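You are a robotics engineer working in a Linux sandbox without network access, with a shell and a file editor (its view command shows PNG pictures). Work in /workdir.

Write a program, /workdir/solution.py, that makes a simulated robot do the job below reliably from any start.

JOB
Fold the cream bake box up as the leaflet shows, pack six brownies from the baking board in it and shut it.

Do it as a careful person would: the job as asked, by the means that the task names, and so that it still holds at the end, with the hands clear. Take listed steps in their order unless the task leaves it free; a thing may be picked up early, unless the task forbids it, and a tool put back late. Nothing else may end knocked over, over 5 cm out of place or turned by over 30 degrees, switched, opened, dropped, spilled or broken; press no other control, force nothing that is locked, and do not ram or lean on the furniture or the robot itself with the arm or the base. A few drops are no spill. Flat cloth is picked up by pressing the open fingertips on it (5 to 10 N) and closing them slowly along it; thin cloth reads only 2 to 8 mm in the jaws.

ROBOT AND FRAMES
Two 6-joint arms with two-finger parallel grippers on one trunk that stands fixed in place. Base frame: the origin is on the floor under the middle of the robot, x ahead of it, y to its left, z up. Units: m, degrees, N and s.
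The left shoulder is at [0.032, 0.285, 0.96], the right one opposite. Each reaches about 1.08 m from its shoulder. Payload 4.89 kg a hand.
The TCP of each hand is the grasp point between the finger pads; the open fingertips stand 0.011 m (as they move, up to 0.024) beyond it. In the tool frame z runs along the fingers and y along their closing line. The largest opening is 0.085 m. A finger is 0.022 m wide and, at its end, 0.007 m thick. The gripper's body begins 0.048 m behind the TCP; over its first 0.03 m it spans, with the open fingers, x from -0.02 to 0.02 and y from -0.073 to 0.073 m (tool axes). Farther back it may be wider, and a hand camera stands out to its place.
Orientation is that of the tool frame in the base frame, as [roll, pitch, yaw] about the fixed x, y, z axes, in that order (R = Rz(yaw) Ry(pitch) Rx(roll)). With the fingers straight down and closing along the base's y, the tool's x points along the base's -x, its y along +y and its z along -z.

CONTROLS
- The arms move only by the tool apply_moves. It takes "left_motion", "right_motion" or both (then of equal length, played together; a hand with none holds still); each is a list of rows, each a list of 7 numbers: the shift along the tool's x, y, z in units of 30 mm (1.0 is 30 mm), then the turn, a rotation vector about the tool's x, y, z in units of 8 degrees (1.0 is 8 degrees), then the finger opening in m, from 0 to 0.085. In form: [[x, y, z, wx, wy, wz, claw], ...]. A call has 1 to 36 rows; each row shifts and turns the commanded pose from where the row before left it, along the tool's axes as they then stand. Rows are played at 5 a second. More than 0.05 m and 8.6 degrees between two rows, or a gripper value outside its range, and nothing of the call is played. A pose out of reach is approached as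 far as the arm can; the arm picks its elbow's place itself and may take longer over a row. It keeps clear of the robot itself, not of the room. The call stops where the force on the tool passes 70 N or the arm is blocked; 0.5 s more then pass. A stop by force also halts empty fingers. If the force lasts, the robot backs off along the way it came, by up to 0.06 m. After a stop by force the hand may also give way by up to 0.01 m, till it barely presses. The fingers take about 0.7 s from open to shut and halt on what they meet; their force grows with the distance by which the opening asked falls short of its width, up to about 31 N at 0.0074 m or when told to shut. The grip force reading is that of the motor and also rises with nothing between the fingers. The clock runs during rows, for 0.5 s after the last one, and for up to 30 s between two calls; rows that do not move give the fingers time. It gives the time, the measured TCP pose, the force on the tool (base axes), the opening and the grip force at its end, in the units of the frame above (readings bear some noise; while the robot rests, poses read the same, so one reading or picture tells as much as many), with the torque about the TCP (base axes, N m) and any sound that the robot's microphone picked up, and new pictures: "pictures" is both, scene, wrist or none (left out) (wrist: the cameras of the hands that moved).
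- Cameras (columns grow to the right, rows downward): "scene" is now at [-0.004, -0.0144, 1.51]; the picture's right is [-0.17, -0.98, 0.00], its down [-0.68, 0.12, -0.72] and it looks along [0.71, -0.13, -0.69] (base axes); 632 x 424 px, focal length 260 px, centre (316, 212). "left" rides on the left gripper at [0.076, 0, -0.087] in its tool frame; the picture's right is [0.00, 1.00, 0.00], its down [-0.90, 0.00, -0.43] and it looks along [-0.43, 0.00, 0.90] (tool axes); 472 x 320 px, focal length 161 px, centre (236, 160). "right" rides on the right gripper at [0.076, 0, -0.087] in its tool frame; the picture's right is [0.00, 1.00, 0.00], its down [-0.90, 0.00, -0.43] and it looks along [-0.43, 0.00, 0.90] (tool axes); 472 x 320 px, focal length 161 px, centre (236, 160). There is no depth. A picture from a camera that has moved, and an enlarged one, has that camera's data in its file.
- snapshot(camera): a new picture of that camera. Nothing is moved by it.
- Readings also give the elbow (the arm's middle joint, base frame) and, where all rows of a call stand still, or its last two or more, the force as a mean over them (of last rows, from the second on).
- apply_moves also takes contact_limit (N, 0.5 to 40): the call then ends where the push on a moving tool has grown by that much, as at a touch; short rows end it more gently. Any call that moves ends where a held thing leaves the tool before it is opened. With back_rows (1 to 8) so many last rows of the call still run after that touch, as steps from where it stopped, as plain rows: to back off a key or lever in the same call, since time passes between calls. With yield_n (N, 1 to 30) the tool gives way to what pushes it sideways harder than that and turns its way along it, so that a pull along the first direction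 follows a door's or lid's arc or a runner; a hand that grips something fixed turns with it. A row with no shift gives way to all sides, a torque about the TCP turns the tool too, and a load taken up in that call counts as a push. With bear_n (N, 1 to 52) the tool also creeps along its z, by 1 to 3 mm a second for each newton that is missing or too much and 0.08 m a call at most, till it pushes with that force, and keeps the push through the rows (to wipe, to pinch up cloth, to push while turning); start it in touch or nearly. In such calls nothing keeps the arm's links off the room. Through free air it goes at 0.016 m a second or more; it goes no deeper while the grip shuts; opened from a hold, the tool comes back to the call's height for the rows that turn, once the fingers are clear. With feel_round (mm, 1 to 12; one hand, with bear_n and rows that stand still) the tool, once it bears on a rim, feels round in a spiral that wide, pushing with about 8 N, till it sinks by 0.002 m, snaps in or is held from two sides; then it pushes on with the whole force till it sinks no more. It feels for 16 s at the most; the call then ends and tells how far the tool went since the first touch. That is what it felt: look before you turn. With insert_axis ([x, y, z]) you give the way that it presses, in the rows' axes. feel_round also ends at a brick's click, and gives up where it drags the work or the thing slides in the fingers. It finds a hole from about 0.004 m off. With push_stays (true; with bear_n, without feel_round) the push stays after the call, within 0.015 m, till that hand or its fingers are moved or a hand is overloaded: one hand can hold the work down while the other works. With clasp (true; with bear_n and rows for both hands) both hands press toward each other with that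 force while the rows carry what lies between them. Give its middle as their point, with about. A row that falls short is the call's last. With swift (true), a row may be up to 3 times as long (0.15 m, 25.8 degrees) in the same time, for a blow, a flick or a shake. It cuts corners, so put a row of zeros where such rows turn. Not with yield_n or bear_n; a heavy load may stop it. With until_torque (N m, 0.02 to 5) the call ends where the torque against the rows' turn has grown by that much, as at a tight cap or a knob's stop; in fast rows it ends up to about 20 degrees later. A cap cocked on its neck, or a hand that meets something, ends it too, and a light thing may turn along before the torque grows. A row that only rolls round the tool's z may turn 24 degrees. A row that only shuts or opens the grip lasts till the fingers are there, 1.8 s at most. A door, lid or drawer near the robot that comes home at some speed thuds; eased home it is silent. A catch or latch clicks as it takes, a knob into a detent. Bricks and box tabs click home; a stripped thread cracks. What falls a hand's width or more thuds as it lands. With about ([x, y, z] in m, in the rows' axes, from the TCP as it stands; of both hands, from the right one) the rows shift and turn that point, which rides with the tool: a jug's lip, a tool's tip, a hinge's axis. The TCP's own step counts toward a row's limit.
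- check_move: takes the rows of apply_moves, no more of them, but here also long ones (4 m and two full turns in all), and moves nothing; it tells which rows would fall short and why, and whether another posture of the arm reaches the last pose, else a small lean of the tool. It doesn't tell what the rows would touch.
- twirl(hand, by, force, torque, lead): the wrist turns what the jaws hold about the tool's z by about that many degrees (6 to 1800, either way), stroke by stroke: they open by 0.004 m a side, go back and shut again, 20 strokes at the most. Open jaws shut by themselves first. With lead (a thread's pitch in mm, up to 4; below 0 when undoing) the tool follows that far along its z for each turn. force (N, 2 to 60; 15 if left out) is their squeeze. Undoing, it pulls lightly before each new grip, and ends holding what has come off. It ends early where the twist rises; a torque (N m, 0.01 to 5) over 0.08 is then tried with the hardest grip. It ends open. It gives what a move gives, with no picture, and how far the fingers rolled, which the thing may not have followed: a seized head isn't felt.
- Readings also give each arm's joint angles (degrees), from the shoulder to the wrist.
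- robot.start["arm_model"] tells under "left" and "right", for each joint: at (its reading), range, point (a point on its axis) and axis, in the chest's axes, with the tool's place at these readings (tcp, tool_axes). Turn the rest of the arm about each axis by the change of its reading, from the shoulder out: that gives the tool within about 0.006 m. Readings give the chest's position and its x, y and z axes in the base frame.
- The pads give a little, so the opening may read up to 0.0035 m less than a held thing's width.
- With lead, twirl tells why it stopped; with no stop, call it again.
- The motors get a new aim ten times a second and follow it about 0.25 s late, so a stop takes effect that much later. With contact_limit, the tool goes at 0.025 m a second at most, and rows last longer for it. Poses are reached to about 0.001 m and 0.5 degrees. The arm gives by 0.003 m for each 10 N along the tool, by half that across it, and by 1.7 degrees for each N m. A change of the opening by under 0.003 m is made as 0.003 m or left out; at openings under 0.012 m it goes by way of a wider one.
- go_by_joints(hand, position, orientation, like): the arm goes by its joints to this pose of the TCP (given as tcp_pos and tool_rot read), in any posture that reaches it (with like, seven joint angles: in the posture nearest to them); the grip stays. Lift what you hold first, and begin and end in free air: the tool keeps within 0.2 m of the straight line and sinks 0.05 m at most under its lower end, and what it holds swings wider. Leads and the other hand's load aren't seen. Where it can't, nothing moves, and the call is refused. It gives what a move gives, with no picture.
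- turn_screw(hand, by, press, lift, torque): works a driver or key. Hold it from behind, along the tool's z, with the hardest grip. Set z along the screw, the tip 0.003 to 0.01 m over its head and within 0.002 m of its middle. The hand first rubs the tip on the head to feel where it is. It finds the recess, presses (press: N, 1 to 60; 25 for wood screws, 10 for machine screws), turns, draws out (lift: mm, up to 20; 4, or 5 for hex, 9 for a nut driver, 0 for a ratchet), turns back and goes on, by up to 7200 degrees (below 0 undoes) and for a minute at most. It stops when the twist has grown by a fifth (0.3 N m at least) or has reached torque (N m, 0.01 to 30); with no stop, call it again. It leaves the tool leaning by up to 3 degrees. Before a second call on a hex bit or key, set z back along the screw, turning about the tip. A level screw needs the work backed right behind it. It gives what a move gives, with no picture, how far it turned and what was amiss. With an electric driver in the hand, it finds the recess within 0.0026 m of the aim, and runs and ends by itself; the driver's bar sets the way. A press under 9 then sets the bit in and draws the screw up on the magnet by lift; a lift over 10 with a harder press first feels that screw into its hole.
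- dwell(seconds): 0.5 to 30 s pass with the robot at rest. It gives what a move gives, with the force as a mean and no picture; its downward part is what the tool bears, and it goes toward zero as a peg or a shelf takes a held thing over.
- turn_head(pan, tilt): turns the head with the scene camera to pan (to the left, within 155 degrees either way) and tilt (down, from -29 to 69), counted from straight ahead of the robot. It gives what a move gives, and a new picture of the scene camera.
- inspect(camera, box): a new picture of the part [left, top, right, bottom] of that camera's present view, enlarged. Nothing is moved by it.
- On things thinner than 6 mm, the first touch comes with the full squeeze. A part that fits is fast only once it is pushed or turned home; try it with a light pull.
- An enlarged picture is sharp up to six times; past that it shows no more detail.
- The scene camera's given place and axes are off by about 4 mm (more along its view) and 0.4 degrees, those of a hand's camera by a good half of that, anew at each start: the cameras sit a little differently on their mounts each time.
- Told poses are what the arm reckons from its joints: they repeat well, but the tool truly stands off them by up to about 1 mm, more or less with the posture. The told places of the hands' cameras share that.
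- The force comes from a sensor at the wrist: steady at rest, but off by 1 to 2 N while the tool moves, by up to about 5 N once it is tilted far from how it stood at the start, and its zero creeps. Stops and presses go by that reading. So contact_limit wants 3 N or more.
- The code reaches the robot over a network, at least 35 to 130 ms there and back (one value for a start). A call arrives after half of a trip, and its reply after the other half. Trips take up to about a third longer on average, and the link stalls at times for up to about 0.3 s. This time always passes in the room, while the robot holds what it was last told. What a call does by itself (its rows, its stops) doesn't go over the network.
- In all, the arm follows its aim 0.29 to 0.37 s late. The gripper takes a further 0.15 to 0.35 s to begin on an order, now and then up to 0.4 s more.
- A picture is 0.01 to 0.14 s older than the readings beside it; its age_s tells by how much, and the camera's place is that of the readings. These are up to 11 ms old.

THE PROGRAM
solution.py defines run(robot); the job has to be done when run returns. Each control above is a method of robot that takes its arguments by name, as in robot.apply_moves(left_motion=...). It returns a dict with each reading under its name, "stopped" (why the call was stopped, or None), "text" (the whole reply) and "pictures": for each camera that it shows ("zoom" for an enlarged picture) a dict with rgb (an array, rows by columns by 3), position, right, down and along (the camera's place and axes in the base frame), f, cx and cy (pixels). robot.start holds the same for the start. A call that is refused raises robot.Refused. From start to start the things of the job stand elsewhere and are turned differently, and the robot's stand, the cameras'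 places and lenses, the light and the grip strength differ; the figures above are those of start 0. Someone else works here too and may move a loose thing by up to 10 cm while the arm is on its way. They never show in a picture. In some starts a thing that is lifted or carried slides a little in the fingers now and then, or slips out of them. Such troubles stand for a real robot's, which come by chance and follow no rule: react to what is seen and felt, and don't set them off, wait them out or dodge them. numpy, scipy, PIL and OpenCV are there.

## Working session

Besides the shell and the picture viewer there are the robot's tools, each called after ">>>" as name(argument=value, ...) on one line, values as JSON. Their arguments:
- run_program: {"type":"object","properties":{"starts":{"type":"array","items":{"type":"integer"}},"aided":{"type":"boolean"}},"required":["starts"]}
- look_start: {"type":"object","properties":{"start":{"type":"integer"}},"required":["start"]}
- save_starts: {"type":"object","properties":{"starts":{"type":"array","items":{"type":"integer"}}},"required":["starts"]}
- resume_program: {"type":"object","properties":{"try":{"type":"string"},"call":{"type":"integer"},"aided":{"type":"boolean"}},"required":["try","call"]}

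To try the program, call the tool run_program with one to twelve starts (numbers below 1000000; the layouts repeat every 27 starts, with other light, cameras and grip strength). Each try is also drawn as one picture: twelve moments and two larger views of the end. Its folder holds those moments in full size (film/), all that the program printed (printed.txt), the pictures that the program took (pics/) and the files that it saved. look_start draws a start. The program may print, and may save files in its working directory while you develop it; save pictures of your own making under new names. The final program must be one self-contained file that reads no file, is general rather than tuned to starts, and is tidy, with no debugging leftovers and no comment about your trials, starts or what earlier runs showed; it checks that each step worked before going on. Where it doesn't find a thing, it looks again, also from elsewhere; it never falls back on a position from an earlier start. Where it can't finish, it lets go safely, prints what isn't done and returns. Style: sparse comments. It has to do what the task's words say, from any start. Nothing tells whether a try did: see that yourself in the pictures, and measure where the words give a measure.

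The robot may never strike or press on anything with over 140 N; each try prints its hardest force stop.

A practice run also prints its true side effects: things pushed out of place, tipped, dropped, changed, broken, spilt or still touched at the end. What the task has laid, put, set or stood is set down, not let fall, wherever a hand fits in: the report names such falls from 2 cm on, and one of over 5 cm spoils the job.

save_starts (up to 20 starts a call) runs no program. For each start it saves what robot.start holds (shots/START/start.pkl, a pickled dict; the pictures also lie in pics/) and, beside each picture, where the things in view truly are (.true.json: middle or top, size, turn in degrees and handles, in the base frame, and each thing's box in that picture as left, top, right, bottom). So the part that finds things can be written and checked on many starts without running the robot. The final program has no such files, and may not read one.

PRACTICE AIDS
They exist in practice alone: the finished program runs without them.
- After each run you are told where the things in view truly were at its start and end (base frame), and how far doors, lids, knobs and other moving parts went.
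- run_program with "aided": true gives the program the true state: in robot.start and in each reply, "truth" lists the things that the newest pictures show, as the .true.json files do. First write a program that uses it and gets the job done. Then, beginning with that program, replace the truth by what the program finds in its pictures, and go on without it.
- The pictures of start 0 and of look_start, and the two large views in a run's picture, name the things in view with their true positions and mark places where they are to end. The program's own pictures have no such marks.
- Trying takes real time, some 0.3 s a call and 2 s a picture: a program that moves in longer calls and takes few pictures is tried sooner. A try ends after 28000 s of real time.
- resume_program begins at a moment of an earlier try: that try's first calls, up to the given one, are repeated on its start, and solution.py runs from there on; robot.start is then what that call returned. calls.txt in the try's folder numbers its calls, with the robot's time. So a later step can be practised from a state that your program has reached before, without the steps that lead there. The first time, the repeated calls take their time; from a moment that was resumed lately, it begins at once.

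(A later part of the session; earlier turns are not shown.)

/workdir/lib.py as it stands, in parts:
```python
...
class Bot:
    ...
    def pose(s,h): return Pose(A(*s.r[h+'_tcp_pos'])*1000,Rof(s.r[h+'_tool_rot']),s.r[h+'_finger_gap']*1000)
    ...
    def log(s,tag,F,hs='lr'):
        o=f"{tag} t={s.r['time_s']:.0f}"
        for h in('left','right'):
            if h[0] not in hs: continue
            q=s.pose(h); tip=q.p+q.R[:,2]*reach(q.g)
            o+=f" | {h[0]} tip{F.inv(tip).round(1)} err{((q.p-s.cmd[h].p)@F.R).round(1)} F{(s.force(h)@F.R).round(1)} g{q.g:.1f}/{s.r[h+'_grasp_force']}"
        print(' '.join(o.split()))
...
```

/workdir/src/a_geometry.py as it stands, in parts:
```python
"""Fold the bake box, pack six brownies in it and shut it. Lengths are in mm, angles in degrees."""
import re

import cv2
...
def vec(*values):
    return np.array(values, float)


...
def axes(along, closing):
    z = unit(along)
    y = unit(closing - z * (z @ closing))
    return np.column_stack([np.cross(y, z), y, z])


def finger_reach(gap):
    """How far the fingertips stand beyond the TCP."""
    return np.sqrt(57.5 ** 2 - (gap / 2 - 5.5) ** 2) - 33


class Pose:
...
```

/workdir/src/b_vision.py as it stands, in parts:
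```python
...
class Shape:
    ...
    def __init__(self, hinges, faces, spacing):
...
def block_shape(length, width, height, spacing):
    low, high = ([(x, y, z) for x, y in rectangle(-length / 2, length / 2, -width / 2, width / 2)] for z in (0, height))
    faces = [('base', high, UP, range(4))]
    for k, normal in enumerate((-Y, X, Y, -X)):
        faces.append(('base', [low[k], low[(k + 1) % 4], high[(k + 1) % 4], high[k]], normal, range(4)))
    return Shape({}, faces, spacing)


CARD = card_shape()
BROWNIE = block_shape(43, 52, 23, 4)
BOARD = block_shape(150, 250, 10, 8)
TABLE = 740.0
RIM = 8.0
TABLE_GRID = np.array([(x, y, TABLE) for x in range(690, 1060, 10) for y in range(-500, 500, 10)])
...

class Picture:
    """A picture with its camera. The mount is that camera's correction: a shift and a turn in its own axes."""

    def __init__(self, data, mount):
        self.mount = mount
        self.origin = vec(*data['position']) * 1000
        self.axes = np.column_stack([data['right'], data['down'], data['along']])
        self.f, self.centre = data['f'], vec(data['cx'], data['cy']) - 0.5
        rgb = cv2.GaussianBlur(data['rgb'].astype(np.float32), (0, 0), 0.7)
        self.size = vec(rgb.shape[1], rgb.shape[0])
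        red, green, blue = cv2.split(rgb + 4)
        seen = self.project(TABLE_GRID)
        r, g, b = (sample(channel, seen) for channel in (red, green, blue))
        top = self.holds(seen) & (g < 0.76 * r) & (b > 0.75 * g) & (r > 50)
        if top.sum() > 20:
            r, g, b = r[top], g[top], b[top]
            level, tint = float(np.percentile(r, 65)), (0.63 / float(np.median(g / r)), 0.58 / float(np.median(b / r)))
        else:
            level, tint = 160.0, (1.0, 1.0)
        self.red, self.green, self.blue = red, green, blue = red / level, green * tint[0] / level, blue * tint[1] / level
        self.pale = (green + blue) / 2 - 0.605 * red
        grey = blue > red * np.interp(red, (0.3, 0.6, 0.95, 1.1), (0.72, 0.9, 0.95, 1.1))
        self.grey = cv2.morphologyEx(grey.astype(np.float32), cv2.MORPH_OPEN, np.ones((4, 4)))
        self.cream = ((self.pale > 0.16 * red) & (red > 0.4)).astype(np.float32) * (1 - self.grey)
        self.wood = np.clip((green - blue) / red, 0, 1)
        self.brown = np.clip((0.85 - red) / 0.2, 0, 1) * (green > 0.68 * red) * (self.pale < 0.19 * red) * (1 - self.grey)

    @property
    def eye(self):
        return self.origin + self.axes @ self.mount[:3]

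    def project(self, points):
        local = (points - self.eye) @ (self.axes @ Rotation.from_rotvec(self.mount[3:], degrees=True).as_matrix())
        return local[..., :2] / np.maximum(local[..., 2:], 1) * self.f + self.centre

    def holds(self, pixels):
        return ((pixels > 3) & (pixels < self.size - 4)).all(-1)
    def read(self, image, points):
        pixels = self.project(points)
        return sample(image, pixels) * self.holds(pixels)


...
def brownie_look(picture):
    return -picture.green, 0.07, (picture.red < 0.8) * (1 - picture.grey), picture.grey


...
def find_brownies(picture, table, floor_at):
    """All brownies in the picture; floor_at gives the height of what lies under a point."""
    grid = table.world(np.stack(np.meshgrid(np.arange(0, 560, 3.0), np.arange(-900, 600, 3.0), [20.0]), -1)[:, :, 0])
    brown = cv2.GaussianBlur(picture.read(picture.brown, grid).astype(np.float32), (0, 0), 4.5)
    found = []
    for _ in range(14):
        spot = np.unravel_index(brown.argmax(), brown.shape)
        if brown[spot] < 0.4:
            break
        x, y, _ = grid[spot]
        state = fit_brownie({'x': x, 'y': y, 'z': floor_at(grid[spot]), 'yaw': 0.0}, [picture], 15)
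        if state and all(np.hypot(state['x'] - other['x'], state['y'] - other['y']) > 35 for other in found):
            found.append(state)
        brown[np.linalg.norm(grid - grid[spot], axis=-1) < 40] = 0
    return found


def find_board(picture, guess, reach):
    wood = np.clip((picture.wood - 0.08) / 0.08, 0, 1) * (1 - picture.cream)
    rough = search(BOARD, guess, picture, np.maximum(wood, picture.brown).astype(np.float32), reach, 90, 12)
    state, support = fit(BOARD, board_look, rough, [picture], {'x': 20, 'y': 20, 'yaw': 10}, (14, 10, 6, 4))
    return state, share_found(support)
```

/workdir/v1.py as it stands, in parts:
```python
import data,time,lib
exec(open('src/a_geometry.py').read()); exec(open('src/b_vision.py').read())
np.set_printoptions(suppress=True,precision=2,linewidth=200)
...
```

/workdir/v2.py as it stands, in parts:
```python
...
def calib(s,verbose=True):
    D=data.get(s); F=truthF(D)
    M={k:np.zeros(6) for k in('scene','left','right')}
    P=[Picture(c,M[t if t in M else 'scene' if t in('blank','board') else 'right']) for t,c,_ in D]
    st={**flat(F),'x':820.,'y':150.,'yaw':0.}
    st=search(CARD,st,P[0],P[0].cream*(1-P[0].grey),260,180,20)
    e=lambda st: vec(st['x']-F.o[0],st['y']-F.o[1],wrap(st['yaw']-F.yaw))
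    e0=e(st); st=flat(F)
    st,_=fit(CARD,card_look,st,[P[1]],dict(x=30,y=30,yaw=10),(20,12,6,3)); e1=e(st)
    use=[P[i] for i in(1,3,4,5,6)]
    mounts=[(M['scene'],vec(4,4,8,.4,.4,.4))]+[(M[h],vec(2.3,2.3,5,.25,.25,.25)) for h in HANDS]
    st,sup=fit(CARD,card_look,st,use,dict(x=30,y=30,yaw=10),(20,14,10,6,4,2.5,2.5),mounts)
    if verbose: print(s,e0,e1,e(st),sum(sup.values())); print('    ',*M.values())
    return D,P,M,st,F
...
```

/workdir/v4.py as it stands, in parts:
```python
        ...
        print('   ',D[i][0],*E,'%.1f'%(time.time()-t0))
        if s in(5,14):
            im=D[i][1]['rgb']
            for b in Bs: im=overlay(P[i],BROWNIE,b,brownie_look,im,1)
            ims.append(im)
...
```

View /workdir/pics/m.png

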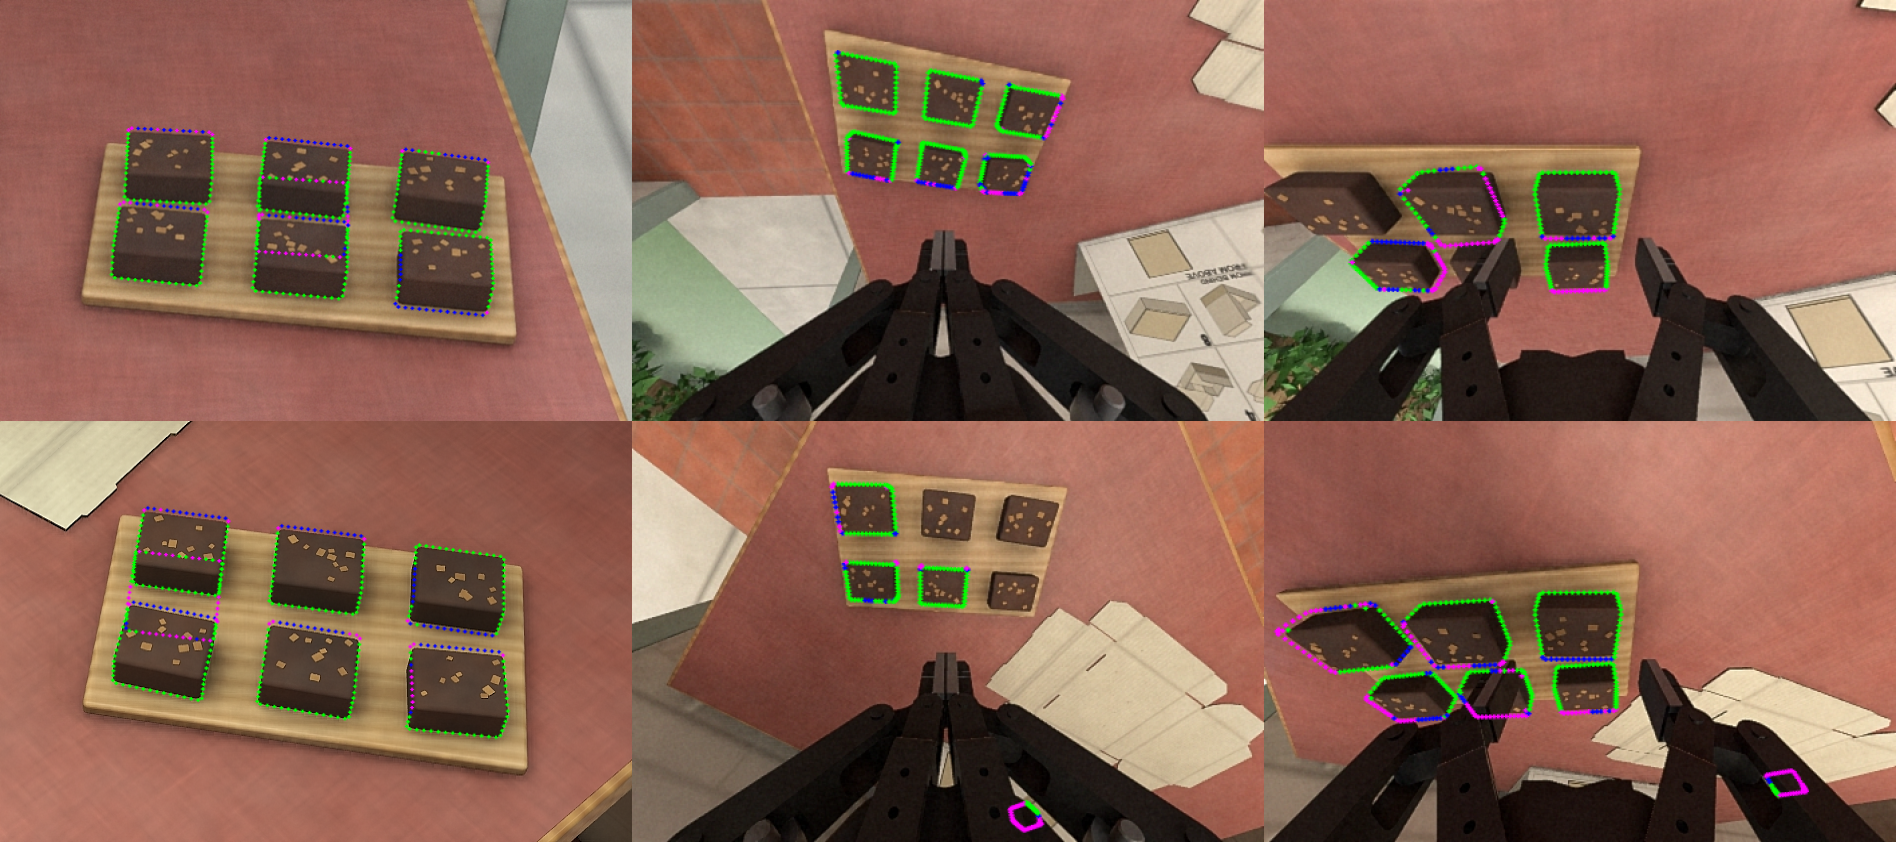

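```bash
cd /workdir; python3 - <<'EOF'
s=open('src/b_vision.py').read()
a=s.index("        self.brown = "); b=s.index("    @property\n    def eye")
s=s[:a]+'''
    @functools.cached_property
    def brown(self):
        pitch = (self.origin[2] - TABLE) / max(-self.axes[2, 2], 0.5) / self.f
        wide, speck = (np.ones((max(2, int(size / pitch)),) * 2) for size in (130, 6))
        dark = 1 - cv2.morphologyEx(self.red, cv2.MORPH_OPEN, speck) / cv2.morphologyEx(self.red, cv2.MORPH_CLOSE, wide)
        hue = (self.green > 0.675 * self.red) & (self.pale < 0.19 * self.red)
        return np.clip((dark - 0.2) / 0.2, 0, 1) * hue * (1 - self.grey)

'''+s[b:]
s=s.replace("def __init__(self, data, mount):","def __init__(self, data, mount, hands=()):")
s=s.replace("        self.cream = ((","""        for pose in hands:
            for solid in hand_solids(pose):
                if ((solid - self.origin) @ self.axes[:, 2]).min() > 3:
                    hull = cv2.convexHull(np.clip(self.project(solid), -3000, 3000).astype(np.int32))
                    cv2.fillConvexPoly(self.grey, hull, 1)
        self.cream = ((""")
s=s.replace('''class Picture:''','''def hand_solids(pose):
    """Corner points of convex solids that cover a gripper's fingers and links."""
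    half, tip = pose.gap / 2, finger_reach(pose.gap)
    fingers = [(12, half - 1, half + 8, tip + 1), (12, half - 1, half + 15, tip - 38)]
    links = [(20, half - 4, half + 18, tip - 38), (20, 0, half / 2 + 56, -66), (20, 0, 45, -76)]
    return [np.array([(s * x, side * y, z) for x, *ys, z in levels for y in ys for s in (-1, 1)]) @ pose.R.T + pose.p
            for levels in (fingers, links) for side in (-1, 1)]


class Picture:''')
s=s.replace("return -picture.green, 0.07, (picture.red < 0.8) * (1 - picture.grey), picture.grey","return -np.log(picture.red + 0.1), 0.08, picture.brown, picture.grey")
s=s.replace("block_shape(43, 52, 23, 4)","block_shape(42.5, 51.5, 22, 4)").replace("RIM = 8.0","RIM = 10.0")
a=s.index("        if state and all(np.hypot"); b=s.index("def find_board")
s=s[:a]+'''        found += [state] if state else []
        brown[np.linalg.norm(grid - grid[spot], axis=-1) < 30] = 0
    apart = []
    for state in sorted(found, key=lambda state: -state['support']):
        if all(np.hypot(state['x'] - other['x'], state['y'] - other['y']) > 41 for other in apart):
            apart.append(state)
    return apart


'''+s[b:]
s=s.replace("for _ in range(14):","for _ in range(20):")
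open('src/b_vision.py','w').write(s)
s=open('src/a_geometry.py').read().replace("import re\n","import functools\nimport re\n"); open('src/a_geometry.py','w').write(s)
s=open('v2.py').read()
s=s.replace("    P=[Picture(c,M[t if t in M else 'scene' if t in('blank','board') else 'right']) for t,c,_ in D]","""    def hand(t,c):
        if t in('scene','blank','board'): return ()
        Rc=np.column_stack([c['right'],c['down'],c['along']]); Rt=np.column_stack([(0,1,0),(-.9026,0,-.4305),(-.4305,0,.9026)]); R=Rc@Rt.T
        return [Pose(np.array(c['position'])*1000-R@vec(76,0,-87),R,70 if t=='hover' else 0)]
    P=[Picture(c,M[t if t in M else 'scene' if t in('blank','board') else 'right'],hand(t,c)) for t,c,_ in D]""")
open('v2.py','w').write(s)
s=open('v4.py').read()
s=s.replace("if s in(5,14):","if s in(12,17):").replace("im=D[i][1]['rgb']\n","im=D[i][1]['rgb'].copy(); im[...,2]=np.maximum(im[...,2],P[i].grey*120)\n")
open('v4.py','w').write(s)
EOF
python3 v4.py | grep -v edge
```

```text
   board [ 9.15 -2.43] [ 9.3  -3.78] 0.2 0.91 0.7 0.7
    board 2.1,1.0,2(0.90) 2.1,1.2,2(0.88) 1.8,0.6,1(0.85) 2.6,0.3,-0(0.77) 0.6,1.3,1(0.65) 1.3,0.7,2(0.60) 0.8
    cakes -1.4,1.6,0(1.00) 0.8,-0.2,1(1.00) 0.8,1.2,-0(0.85) -1.1,1.6,-1(0.84) -1.6,1.5,4(0.70) -0.3,1.6,-0(0.63) 0.7
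    hover 0.3,2.5,0(0.91) 0.9,3.2,2(0.70) -0.4,2.9,1(0.55) 0.3,-1.3,1(0.48) 0.8
   board [4.79 0.01] [ 7.63 -0.46] -0.3 0.86 0.7 0.5
    board -0.6,1.3,-0(1.00) -0.9,1.1,-0(0.98) -0.8,0.7,-0(0.98) -0.9,0.5,-0(0.96) -0.5,0.6,-0(0.96) -1.0,0.7,0(0.91) 0.8
    cakes -1.4,0.7,-1(1.00) -0.0,1.4,0(0.98) -1.8,1.2,1(0.98) 0.2,0.0,-0(0.93) -1.6,2.1,-1(0.89) 0.1,1.3,-1(0.82) 0.8
    hover 0.1,0.2,-0(1.00) 0.4,0.0,-0(0.96) 0.5,1.1,-1(0.91) -0.0,1.9,-1(0.75) -1.0,-1.6,4(0.74) 0.8
   board [ 6.69 -1.73] [ 7.34 -2.45] 0.4 0.7 0.66 0.5
    board 2.4,2.1,4(0.97) 2.6,1.7,3(0.97) 2.2,1.3,3(0.95) 2.3,1.2,4(0.95) 1.4,1.2,3(0.93) 1.1,0.9,-3(0.90) 0.8
    cakes 0.6,0.2,1(1.00) -0.1,0.9,-1(1.00) -0.0,2.0,-1(0.96) 1.3,0.5,0(0.96) 0.2,1.7,1(0.84) 1.9,0.8,0(0.80) 0.7
    hover 0.3,-0.2,0(1.00) 2.1,-0.5,1(0.96) 0.5,0.4,0(0.84) 2.1,-0.9,0(0.82) 2.3,0.2,0(0.61) 0.8
   board [7.02 0.25] [6.89 0.29] -0.4 0.69 0.67 0.7
    board 1.8,0.4,-0(1.00) 1.9,1.0,1(1.00) 1.6,0.9,-0(1.00) 1.8,0.6,-0(1.00) 1.4,1.3,-1(0.87) 1.6,1.1,-1(0.85) 0.8
    cakes 1.4,-2.5,-0(1.00) 1.6,-0.9,0(0.98) 1.3,-2.9,-0(0.96) -0.5,-1.8,-2(0.95) -1.2,-1.8,1(0.95) -0.8,-2.1,-0(0.92) 0.7
    hover 2.2,-2.9,-2(0.78) 1.0,-1.7,-0(0.74) 1.9,-2.2,-0(0.69) 1.2,-4.1,3(0.63) 4.0,-3.2,76(0.61) 0.8
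   board [3.06 0.54] [ 4.97 -0.  ] -0.6 0.73 0.5 0.5
    board -2.4,2.1,-4(0.98) -2.7,1.5,-4(0.98) -2.9,2.0,-4(0.98) -1.9,1.7,-4(0.97) -1.9,1.4,-3(0.97) -2.2,1.4,-4(0.91) 0.8
    cakes -0.9,1.4,-0(1.00) 0.8,-0.3,0(0.93) -0.8,1.3,-1(0.91) -0.0,0.4,-1(0.81) -1.7,2.4,-1(0.78) 5.6,3.0,-0(0.62) 0.8
    hover -0.4,-0.5,-0(1.00) -0.7,-0.2,1(0.89) 0.5,-0.2,-2(0.82) 1.2,-0.1,-1(0.81) 0.7
   board [ 4.97 -4.64] [ 4.74 -5.61] 0.6 0.68 0.62 0.5
    board 0.4,-1.4,4(0.98) 1.0,-1.4,4(0.95) 0.7,-1.0,3(0.93) 0.5,-1.0,3(0.93) -0.0,-0.8,3(0.93) -0.8,-0.9,2(0.81) 0.9
    cakes -0.3,-1.2,-0(1.00) -0.7,1.2,0(1.00) 0.3,-0.5,-0(1.00) -1.3,-0.1,-0(1.00) 1.0,-0.2,0(0.94) -1.2,0.4,-0(0.91) 0.7
    hover 0.4,1.1,1(0.81) -1.9,3.0,2(0.61) 0.0,1.9,1(0.59) 207.9,-259.9,-60(0.40) 0.8
   board [6.96 0.22] [ 9.2  -0.96] 0.3 0.86 0.68 0.5
    board 1.6,1.2,1(1.00) 1.5,2.3,-0(0.98) 1.6,1.4,1(0.96) 1.8,2.1,0(0.96) 1.9,2.2,2(0.92) 1.5,1.9,0(0.89) 0.8
    cakes 2.8,-0.2,-0(1.00) 0.4,0.8,0(1.00) 1.2,1.8,-0(0.91) 0.4,2.0,2(0.89) 2.2,-0.2,1(0.84) 3.7,1.6,0(0.80) 0.8
    hover 3.0,-0.1,0(1.00) 4.1,-0.7,-0(0.80) 4.0,-0.1,-2(0.79) 2.5,-1.9,1(0.69) 3.4,2.0,-4(0.69) 0.8
   board [6.63 1.83] [4.5  3.22] 0.0 0.88 0.58 0.5
    board 2.4,2.7,-2(0.97) 2.0,2.5,-4(0.97) 2.1,2.8,-3(0.97) 1.2,2.1,-2(0.94) 1.8,3.3,0(0.87) 0.6,2.9,-2(0.82) 0.8
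    cakes -0.6,1.2,1(1.00) -2.7,1.5,-0(0.98) -3.0,1.0,2(0.95) -1.2,0.6,-0(0.93) -1.1,1.6,0(0.86) -3.1,0.7,-1(0.79) 0.8
    hover -1.8,0.9,-0(1.00) -0.1,0.5,1(0.94) -0.9,1.8,-1(0.90) -1.5,-0.1,1(0.87) -0.4,-0.5,3(0.80) -8.6,39.3,-4(0.37) 352.7,82.2,40(0.33) 0.8
```

View /workdir/pics/m.png

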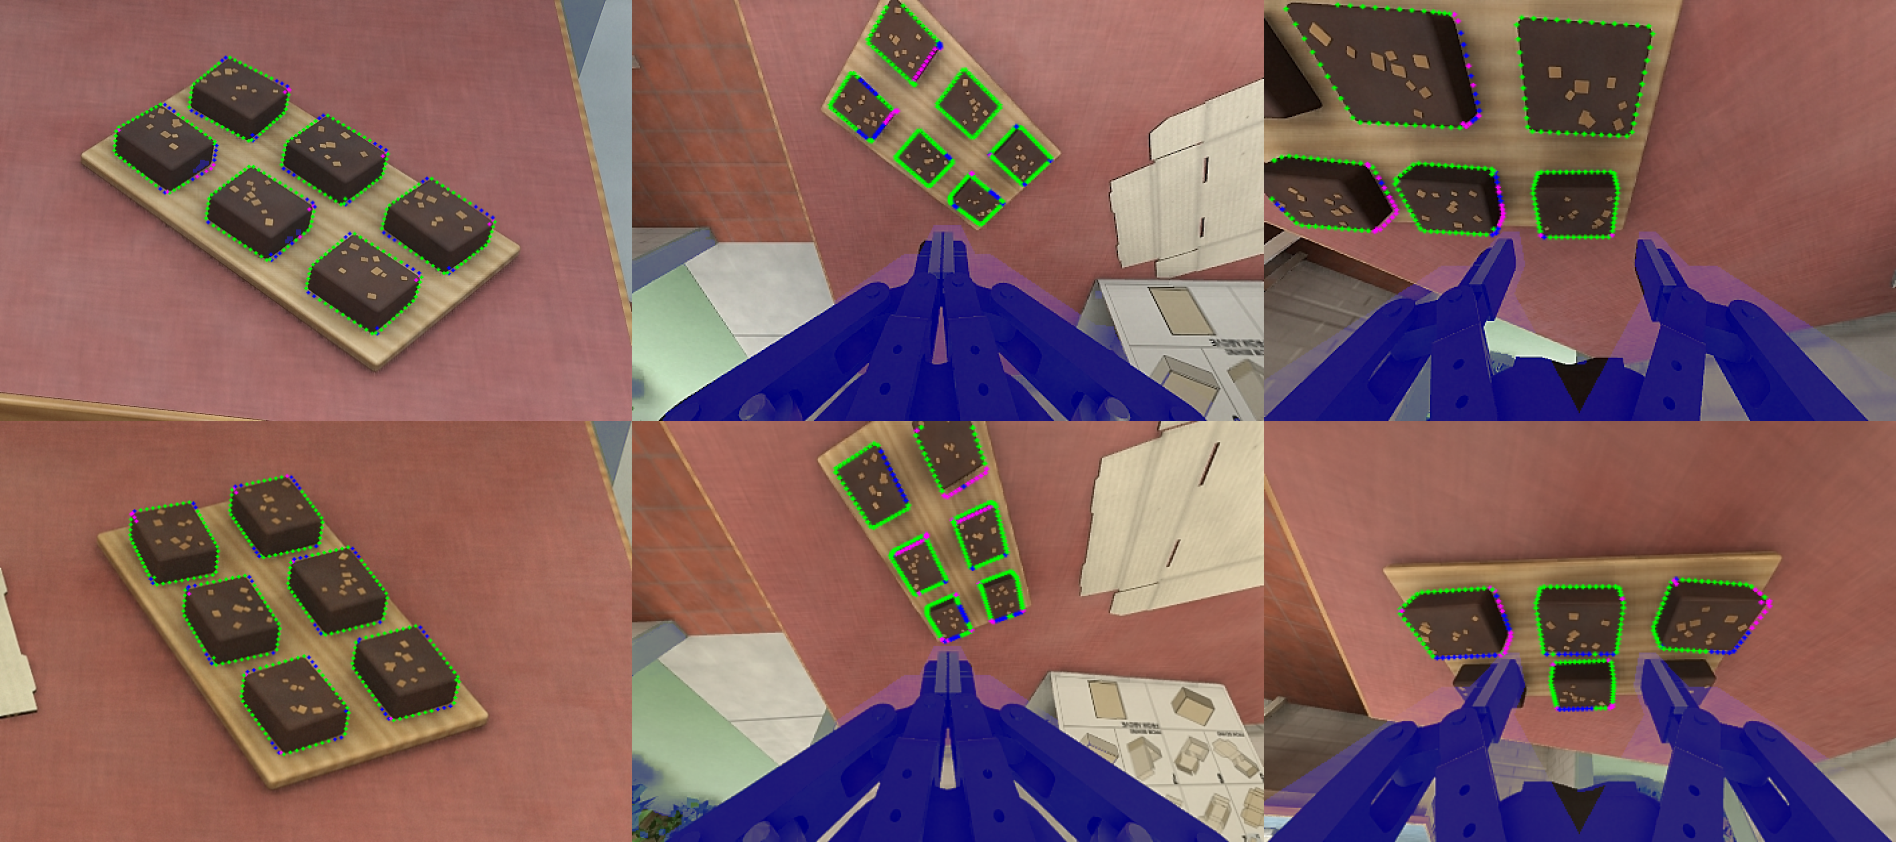

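```bash
cd /workdir
for r in 020 022 023 028; do echo "== $r"; cut -c1-230 $(find runs/${r}_start2 -name log.txt) | sed 's/err\[[^]]*\]//g' | grep -v '^   F' | awk 'NR<=46' | cut -c1-170; done | sed 's/  peek//; s/box\[[^]]*\],//' | head -150
```

```text
== 020
v 97.0
drag t=7 | l tip[-67.9 63.5 2.8]  F[ 2.5 -1. 5. ] g70.8/1.6
 dragged -16.0,0 fw=0 iw=0 l=0 lbe=0 lf=0 lfe=0 llw=0 wt=0
hold t=16 | l tip[-171.8 273.9 200.4]  F[ 0.5 0.1 -0.4] g70.3/0.0 | r tip[30.9 -9.7 7.6]  F[-3.3 0.4 29.8] g72.5/10.2
creased t=26 | l tip[-50.1 -20.3 25.2]  F[-12.1 -3.8 16.7] g0.0/29.2 | r tip[32.3 -9.8 7.5]  F[-1.7 0.6 26.5] g72.0/10.4
 top -16.0,0 bw=0 fw=0 lbe=-25 lfe=-25 ls=146 rfe=0 rs=0 wt=-0
held t=31 | l tip[-47.3 -20.6 21.5]  F[-5.6 -4. 8. ] g0.0/28.9 | r tip[32.3 -9.8 7.4]  F[-2. 0.2 26.7] g72.0/10.4
 top -16.0,0 bw=0 fw=0 lbe=-54 lfe=-54 ls=153 rfe=0 rs=0 wt=-0
   ! stopped in row 2 (right hand): the held thing left the tool; the commanded pose is now the measured one
 side 1 -16.0,0 fw=0 iw=0 l=-0 lbe=-26 lf=0 lfe=-26 llw=0 wt=-0
pinch t=46 | l tip[-91.1 10.4 24. ]  F[ 0.1 -0.8 0.1] g2.9/30.7
turned t=49 | l tip[-91.5 9.9 23.6]  F[ 0.8 -0.6 -0.3] g2.9/30.1
 turned -90.0,0 lbe=-27 lfe=-26 ls=77 rbe=0 rfe=0 rlw=0 rs=0
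hold t=61 | l tip[-1.1 27.4 7.1]  F[ 1.1 -4.3 31.5] g45.6/8.2 | r tip[299.7 -14.5 200.5]  F[-0.8 0.1 0.2] g70.1/0.1
creased t=70 | l tip[-2.2 27.9 6.9]  F[-1.6 -2.7 31.3] g45.1/7.3 | r tip[ 51.8 -49.2 24.1]  F[14.2 -1.1 16.7] g0.0/28.8
 top -90.0,0 bw=-0 fw=-0 lbe=-26 ls=81 rbe=-27 rfe=-27 rs=147 wt=0
held t=75 | l tip[-2.8 28.2 6.9]  F[-3.2 -3.2 31.7] g45.6/7.7 | r tip[ 48.4 -48.8 19.7]  F[4.3 1.3 8.3] g0.0/28.6
 top -91.0,0 bw=-0 fw=-0 lbe=-26 ls=81 rbe=-60 rfe=-60 rs=155 wt=0
 side 2 -90.0,0 bw=0 fw=-0 lbe=-26 lfe=-26 ls=81 rbe=-31 rfe=-31 rs=90
   ! stopped in row 2 (left hand): the held thing left the tool; the commanded pose is now the measured one
hold t=92 | l tip[-300.3 -14.8 199.7]  F[ 0.4 -0. -0.6] g43.2/0.0 | r tip[-0.1 27.9 6.7]  F[ 1.6 -4.3 28.9] g45.1/7.4
V t=100 | l tip[-85.4 64. 22.2]  F[ 0.6 0.5 -0.8] g49.9/0.4 | r tip[-0.3 28.3 6.7]  F[ 0.6 -3.3 28.7] g44.9/6.5
squeeze t=102 | l tip[-85.8 63.8 22.2]  F[-1. -0.4 -1.2] g10.3/0.4 | r tip[-0.3 28.3 6.8]  F[ 0.4 -3.6 28.8] g44.9/6.6
  -91.0,0 bw=0 fw=-0 lbe=169 ls=86 rbe=-31 rfe=-31 rs=90 wt=0
 rest -91.0,0 bw=0 fw=-0 lbe=92 ls=84 rbe=-31 rfe=-31 rs=90 wt=0
V t=112 | l tip[-86.1 -63.8 21.9]  F[ 0.9 -1. -0.5] g50.4/0.4 | r tip[-0.2 28.6 6.7]  F[-1.1 -2.9 28.9] g44.9/5.8
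squeeze t=114 | l tip[-86.8 -63.6 21.7]  F[-2.2 -1.8 0.7] g8.4/2.9 | r tip[-0.1 28.7 6.7]  F[-1.1 -2.4 28.9] g44.9/5.6
  -91.0,0 bw=0 fw=-0 lbe=92 lfe=172 ls=89 rbe=-31 rs=90 wt=0
 rest -90.0,0 bw=0 fw=-0 lbe=92 lfe=94 ls=85 rbe=-31 rs=90 wt=0
   ! stopped in row 2 (right hand): the held thing left the tool; the commanded pose is now the measured one
hold t=130 | l tip[ 0.3 27.8 6.8]  F[ 0.8 -4.6 30.4] g45.1/7.4 | r tip[299.4 -14.2 200.9]  F[-0.3 0. 0. ] g43.9/0.1
V t=137 | l tip[ 0.3 28.1 6.7]  F[ 0.7 -3.6 30.4] g45.1/7.1 | r tip[86.1 63.9 21.9]  F[-0.6 1.1 0.2] g50.4/1.0
squeeze t=139 | l tip[ 0.3 28.2 6.7]  F[ 0.6 -3.5 30.2] g45.1/7.3 | r tip[86.1 63.8 22.5]  F[-0.9 0.3 0.2] g10.3/0.5
  -90.0,0 bw=0 fw=-0 lbe=92 lfe=94 ls=85 rbe=171 rs=82 wt=0
 rest -90.0,0 bw=-0 fw=-0 lbe=92 lfe=94 ls=85 rbe=92 rs=81 wt=0
V t=148 | l tip[-0.2 28.7 7.1]  F[ 0.7 -2.7 30.4] g45.1/7.3 | r tip[ 85.2 -64.2 21.9]  F[-0.8 -0.9 0.1] g50.4/0.6
squeeze t=150 | l tip[-0.1 28.8 7.1]  F[ 0.5 -2.9 30.3] g45.1/6.5 | r tip[ 84.8 -63.6 22.5]  F[-1.2 0.8 -0.3] g8.4/1.6
  -90.0,0 bw=-0 fw=-0 lbe=92 lfe=94 ls=85 rbe=92 rfe=172 rs=83
 rest -90.0,0 bw=0 fw=-0 lbe=92 lfe=94 ls=85 rbe=92 rfe=93 rs=80
   ! stopped in row 2 (left hand): the held thing left the tool; the commanded pose is now the measured one
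 ears -90.0,0 fw=-0 lbe=92 lfe=94 ls=85 rbe=92 rfe=92 rs=80
hold t=167 | l tip[ 0.3 27.8 7. ]  F[ 0.4 -5.6 32.8] g45.6/8.7 | r tip[301.7 -14.4 200.4]  F[-0.6 -0. -0.1] g13.2/0.0
front up t=174 | l tip[-0.3 28.6 6.9]  F[-0.3 -3.4 31.7] g45.1/8.0 | r tip[ 79.5 -107.2 23.4]  F[-1.1 -3.1 -0.8] g0.0/26.3
  -91.0,0 bw=0 fw=84 lbe=92 ls=85 rbe=92 rfe=92 rs=80 wt=0
  -91.0,0 bw=0 lbe=92 lfe=94 ls=85 rbe=92 rfe=92 rs=80 wt=0
 ready -91.0,0 bw=0 fw=39 iw=0 lbe=92 ls=85 rbe=92 rs=80 wt=0
== 022
hold t=168 | l tip[ 0.8 28.2 6.9]  F[ 1.4 -4.9 29.7] g45.6/7.9 | r tip[302.1 -15. 201.1]  F[-0.3 -0. -0.5] g13.2/0.1
front up t=174 | l tip[ 0.4 28.7 6.9]  F[ 0.3 -3.3 29.7] g45.1/7.0 | r tip[ 79.6 -107.4 23.9]  F[-0.9 -3. 0.6] g0.0/26.3
  -91.0,0 bw=0 fw=84 lbe=92 ls=85 rbe=92 rfe=92 rs=80 wt=0
  -91.0,0 bw=0 lbe=92 lfe=94 ls=85 rbe=92 rfe=92 rs=80 wt=0
fork t=185 | l tip[ 0.5 28.8 6.8]  F[ 0.2 -2.8 29.5] g45.1/6.7 | r tip[ -0.6 -129.5 39.3]  F[-0.7 2. -0.4] g7.2/0.3
  -91.0,0 bw=0 fw=42 iw=0 lbe=92 ls=85 rbe=92 rfe=92 wt=0
twist (36, 90, 8, 1) t=188 | l tip[ 0.5 28.8 6.8]  F[ 0.3 -2.7 29.7] g45.1/7.7 | r tip[ -0.6 -132.3 37.6]  F[-2.8 2.6 1.9] g8.4/3.9
  -91.0,0 fw=41 iw=14 lbe=92 lfe=94 ls=85 rbe=92 rfe=92 wt=28
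twist (26, 133, 8, 3) t=194 | l tip[ 0.6 29. 6.8]  F[ 0.7 -2.1 29.4] g45.1/7.4 | r tip[ -0.3 -133.8 31.1]  F[-3.3 -2.6 5.7] g7.6/0.4
  -91.0,0 fw=28 iw=10 lbe=92 lfe=94 ls=85 rbe=92 rfe=92 wt=89
 rel -91.0,0 bw=0 fw=38 iw=1 lbe=92 ls=85 rbe=92 rs=80 wt=49
ready t=199 | l tip[ 0.6 29.1 6.8]  F[ 1.2 -2.1 29.5] g45.1/6.7 | r tip[ -0. -180.5 49. ]  F[-0.6 1.6 -0.6] g49.9/0.1
  -91.0,0 bw=0 fw=38 iw=1 lbe=92 ls=85 rbe=92 rs=80 wt=49
roll (68, 70, 4, 52, 24, 46) t=202 | l tip[ 0.6 29.1 6.8]  F[ 0.7 -2.7 29.4] g45.1/7.1 | r tip[ -0.2 -110.6 56.2]  F[-1.1 -0.1 -0.9] g45.6/0.1
  -91.0,0 fw=72 iw=2 lbe=92 lfe=94 ls=85 rbe=92 rfe=92 wt=60
roll (90, 84, 8, 56, 26) t=204 | l tip[ 0.6 29.1 6.8]  F[ 0.7 -2.4 29.2] g45.1/6.6 | r tip[ -0.2 -78.8 47.4]  F[-0.7 -1.6 3.7] g42.4/0.9
  -91.0,0 fw=91 iw=9 lbe=92 lfe=98 ls=87 rbe=92 rfe=105 wt=75
roll (90, 90, 30, 68, 30) t=207 | l tip[ 0.6 29.1 6.8]  F[ 1. -2.1 28.6] g45.1/6.1 | r tip[ -0.9 -76.3 41.6]  F[-2.5 -0.7 10.9] g39.6/2.3
  -91.0,0 fw=91 iw=14 lbe=92 lfe=97 ls=90 rbe=92 rfe=103 wt=90
   ! stopped in row 6 (right hand): the held thing left the tool; the commanded pose is now the measured one
roll (90, 90, 58, 90, 42) t=211 | l tip[ 0.7 29.4 6.8]  F[ 2.4 -3.8 35.6] g45.6/8.2 | r tip[ 0.1 -77.6 21.4]  F[-0.5 2.1 4.2] g33.6/1.5
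  -91.0,0 fw=90 iw=47 lbe=92 lfe=92 ls=90 rbe=92 rfe=92 wt=98
roll (90, 88, 68, 98, 45) t=212 | l tip[ 0.7 29.4 6.8]  F[ 2.9 -3.6 35.3] g45.6/9.0 | r tip[ 0.2 -80.4 18. ]  F[-1.8 -1.5 4.8] g30.0/3.3
  -91.0,0 fw=90 iw=58 lbe=92 lfe=92 ls=90 rbe=92 rfe=92 wt=98
roll (90, 80, 95, 100, 45) t=214 | l tip[ 0.7 29.4 6.8]  F[ 2. -2.5 34.5] g45.6/8.2 | r tip[ 0.4 -84.6 18.5]  F[ 1.6 -4.3 14. ] g20.8/29.3
  -91.0,0 fw=91 iw=102 lbe=92 lfe=92 ls=90 rbe=92 rfe=92 wt=70
roll (90, 80, 100, 100, 45, 0) t=216 | l tip[ 0.5 29.9 6.9]  F[ 1.6 -2.2 32. ] g45.6/7.7 | r tip[ -0.5 -87.4 17.5]  F[ 0.7 -16.9 17.5] g15.1/34.1
  -91.0,0 fw=90 iw=110 lbe=92 lfe=90 ls=90 rbe=92 rfe=90 wt=70
roll (90, 90, 90, 90, 45, 0) t=218 | l tip[ 0.5 30.2 6.9]  F[ 1.8 -2.8 32.4] g45.6/8.0 | r tip[ -0.6 -85. 16.1]  F[-2.5 -2.2 15.4] g9.2/30.5
  -91.0,0 fw=90 iw=107 lbe=92 lfe=90 ls=90 rbe=92 rfe=90 wt=73
 rel -91.0,0 bw=0 fw=90 iw=103 lbe=92 ls=90 rbe=92 rfe=90 wt=76
   ! stopped in row 2 (left hand): the held thing left the tool; the commanded pose is now the measured one
 front -91.0,0 lbe=92 lfe=90 ls=90 rbe=92 rfe=90 rs=91 wt=77
118.57532215118408
== 023
carry left L 0 0
pinch t=232 | l tip[-86. 19.7 23.9]  F[-0.7 0.3 -1. ] g2.9/30.6
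moved t=236 | l tip[-86.7 20.2 24. ]  F[-0.2 0. -1.8] g2.9/30.0
 carried 0.0,0 bw=-0 fw=90 l=0 lbe=92 lf=0 lfe=90 llw=0 wt=80
seat t=247 | r tip[ 0.3 -86.9 54.7]  F[-0.3 0.3 0.2] g0.0/26.3
  0.0,0 fw=90 iw=99 lfe=90 ls=90 rbe=92 rfe=90 rs=91 wt=80
   ! heard: click, click
seat t=249 | r tip[ 0.3 -86.8 54.3]  F[-1.8 -0.6 6.8] g0.0/26.5
  0.0,0 fw=90 iw=98 lfe=90 ls=90 rbe=92 rfe=90 rs=91 wt=81
seat t=250 | r tip[ 0.4 -86. 54. ]  F[-3. 0.5 12.7] g0.0/25.6
  0.0,0 fw=90 iw=96 lfe=90 ls=90 rbe=92 rfe=90 rs=91 wt=83
seat t=252 | r tip[ 0.5 -86. 53.5]  F[-4.9 0.5 19.3] g0.0/25.7
  0.0,0 fw=90 iw=92 lfe=90 ls=90 rbe=92 rfe=90 rs=91 wt=87
seat t=253 | r tip[ 0.5 -85.4 52.9]  F[-6.5 0.2 25.7] g0.0/25.6
  0.0,0 fw=90 iw=90 lfe=90 ls=90 rbe=92 rfe=90 rs=91 wt=89
  0.0,0 bw=-0 fw=89 l=0 lbe=92 lf=0 lfe=90 llw=0 wt=89
   check left left hand would fall short: row 14, 15, 16, 17, 18 (row 14: joint 6 at its end (1 is at the shoulder); short by 0.01 m and 4.0 degrees; another postur
carry left L 1 0
pinch t=264 | l tip[-87. 19.2 23.6]  F[ 0. -0.2 -1.3] g2.9/30.5
moved t=268 | l tip[-87.7 20.4 23.9]  F[-0.1 0.5 -1.1] g2.9/30.7
 carried 90.0,0 bw=0 l=-0 lbe=92 lf=0 llw=0 ls=90 rlw=0
hold t=280 | l tip[ -0.8 207.8 6.6]  F[ 0.2 5.5 31.3] g45.6/9.0 | r tip[-239.4 244.2 201. ]  F[ 0.4 0.2 -0.1] g0.0/27.1
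flap t=288 | l tip[ -0.5 207.6 6.7]  F[ 0.6 5. 31.1] g45.6/8.7 | r tip[-57.2 289.1 12.6]  F[2.9 1. 3.2] g0.0/27.0
  90.0,0 bw=-0 l=-0 lbe=92 lf=170 llw=0 rbe=92 rlw=0 rs=91
 rest 90.0,0 bw=-0 l=-0 lbe=92 lf=97 llw=0 rbe=92 rlw=0 rs=91
creased t=303 | l tip[ -0.3 207.5 6.7]  F[ 1.1 4.2 30.9] g45.6/7.9 | r tip[-49.8 275.1 13.4]  F[ 0.8 -0.2 5.2] g0.0/26.7
 top 90.0,0 bw=-0 l=-0 lbe=92 lf=97 llw=164 rbe=92 rlw=0 rs=91
held t=307 | l tip[ -0.3 207.4 6.7]  F[ 1.8 4.1 31.2] g45.6/8.6 | r tip[-49.6 275.1 13.1]  F[ 1. -0.4 4.4] g0.0/27.2
 top 90.0,0 bw=-0 l=-0 lbe=92 lf=97 llw=164 rbe=92 rlw=0 rs=91
 rest 90.0,0 bw=-0 l=-0 lbe=92 lf=97 llw=95 rbe=92 rlw=0 rs=91
   ! stopped in row 2 (left hand): the held thing left the tool; the commanded pose is now the measured one
hold t=323 | l tip[360.8 246. 200.4]  F[ 0.2 0.4 -1. ] g43.2/0.1 | r tip[ -0.5 207.2 6.3]  F[-0.9 5.9 29.8] g43.9/10.0
creased t=332 | l tip[ 50.4 277.3 12.6]  F[ 2.5 -0.2 1. ] g0.0/22.9 | r tip[ -0.7 206.3 6.5]  F[-2.8 3.1 28.2] g44.9/6.2
 top 90.0,0 bw=-0 l=-0 lbe=92 lf=97 llw=95 ls=90 rbe=92 rlw=166
held t=336 | l tip[ 50.1 277.3 12.3]  F[ 1.7 -0.3 0.5] g0.0/22.9 | r tip[ -0.7 206.3 6.5]  F[-2.7 3.1 28. ] g44.9/6.6
 top 90.0,0 bw=-0 l=-0 lbe=92 lf=97 llw=95 ls=90 rbe=92 rlw=167
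 rest 90.0,0 bw=-0 l=-0 lbe=92 lf=97 llw=95 ls=90 rbe=92 rlw=96
   ! stopped in row 2 (right hand): the held thing left the tool; the commanded pose is now the measured one
 lid flaps 90.0,0 bw=-0 l=0 lbe=92 lf=97 llw=95 ls=90 rlw=96
316.9409248828888
== 028
hold t=280 | l tip[ -0. 206.1 6.8]  F[ 0.4 5.9 32.8] g45.6/9.6 | r tip[-239.5 244.3 201. ]  F[ 0.5 0.3 -0.2] g0.0/26.9
flap t=288 | l tip[ 0.1 206.1 6.8]  F[ 0.7 5.8 33. ] g45.6/8.9 | r tip[-56.5 299.3 26.6]  F[2.5 2.6 1.6] g0.0/26.7
  90.0,0 bw=-0 l=-0 lbe=92 lf=144 llw=0 rbe=92 rlw=0 rs=91
 rest 90.0,0 bw=-0 l=-0 lbe=92 lf=81 llw=0 rbe=92 rlw=0 rs=91
creased t=301 | l tip[ 0.4 205.8 6.8]  F[ 0.9 5. 33.3] g45.6/8.8 | r tip[-85.8 276.2 26.8]  F[-1.7 0.2 -1.6] g0.0/27.0
 top 90.0,0 bw=-0 l=0 lbe=92 lf=81 llw=89 rbe=92 rlw=0 rs=91
held t=302 | l tip[ 0.4 205.8 6.8]  F[ 1. 5.1 33. ] g45.6/9.1 | r tip[-85.9 276.2 26.8]  F[-1.3 -0.3 -2.1] g0.0/27.1
 top 90.0,0 bw=-0 l=0 lbe=92 lf=81 llw=88 rbe=92 rlw=0 rs=91
 rest 90.0,0 bw=-0 l=0 lbe=92 lf=81 llw=46 rbe=92 rlw=0 rs=91
   ! stopped in row 2 (left hand): the held thing left the tool; the commanded pose is now the measured one
hold t=317 | l tip[361.4 245.4 200.3]  F[ 0.2 0.2 -0.9] g42.8/0.0 | r tip[ 0.3 208.3 6.4]  F[ 1.3 6.2 30.3] g45.1/8.1
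creased t=324 | l tip[ 87. 277.6 26.5]  F[ 3.9 -0.2 -6.1] g0.0/29.7 | r tip[ -0.2 207.8 6.4]  F[-0.8 5. 29.9] g45.1/8.3
 top 90.0,0 bw=-0 l=0 lbe=92 lf=81 llw=46 ls=90 rbe=92 rlw=89
held t=325 | l tip[ 86.8 277.6 26.5]  F[ 3.6 -0.3 -6.1] g0.0/29.4 | r tip[ -0.2 207.8 6.4]  F[-1.4 5. 29.9] g45.1/8.0
 top 90.0,0 bw=-0 l=0 lbe=92 lf=81 llw=46 ls=90 rbe=92 rlw=89
 rest 90.0,0 bw=-0 l=-0 lbe=92 lf=81 llw=46 ls=90 rbe=92 rlw=46
   ! stopped in row 2 (right hand): the held thing left the tool; the commanded pose is now the measured one
 lid flaps 90.0,0 bw=-0 l=0 lbe=92 lf=81 llw=46 ls=90 rlw=46
hold t=339 | l tip[360.9 246. 200.2]  F[ 0.1 0.2 -1.3] g0.0/28.3 | r tip[ 0.3 -6.5 6.6]  F[ 0.2 3.7 26.3] g44.4/5.7
   ! stopped in row 4 (left hand): the force on the tool passed its limit at 98 N (the readings are from after the stop); the commanded pose is now the measured one
```

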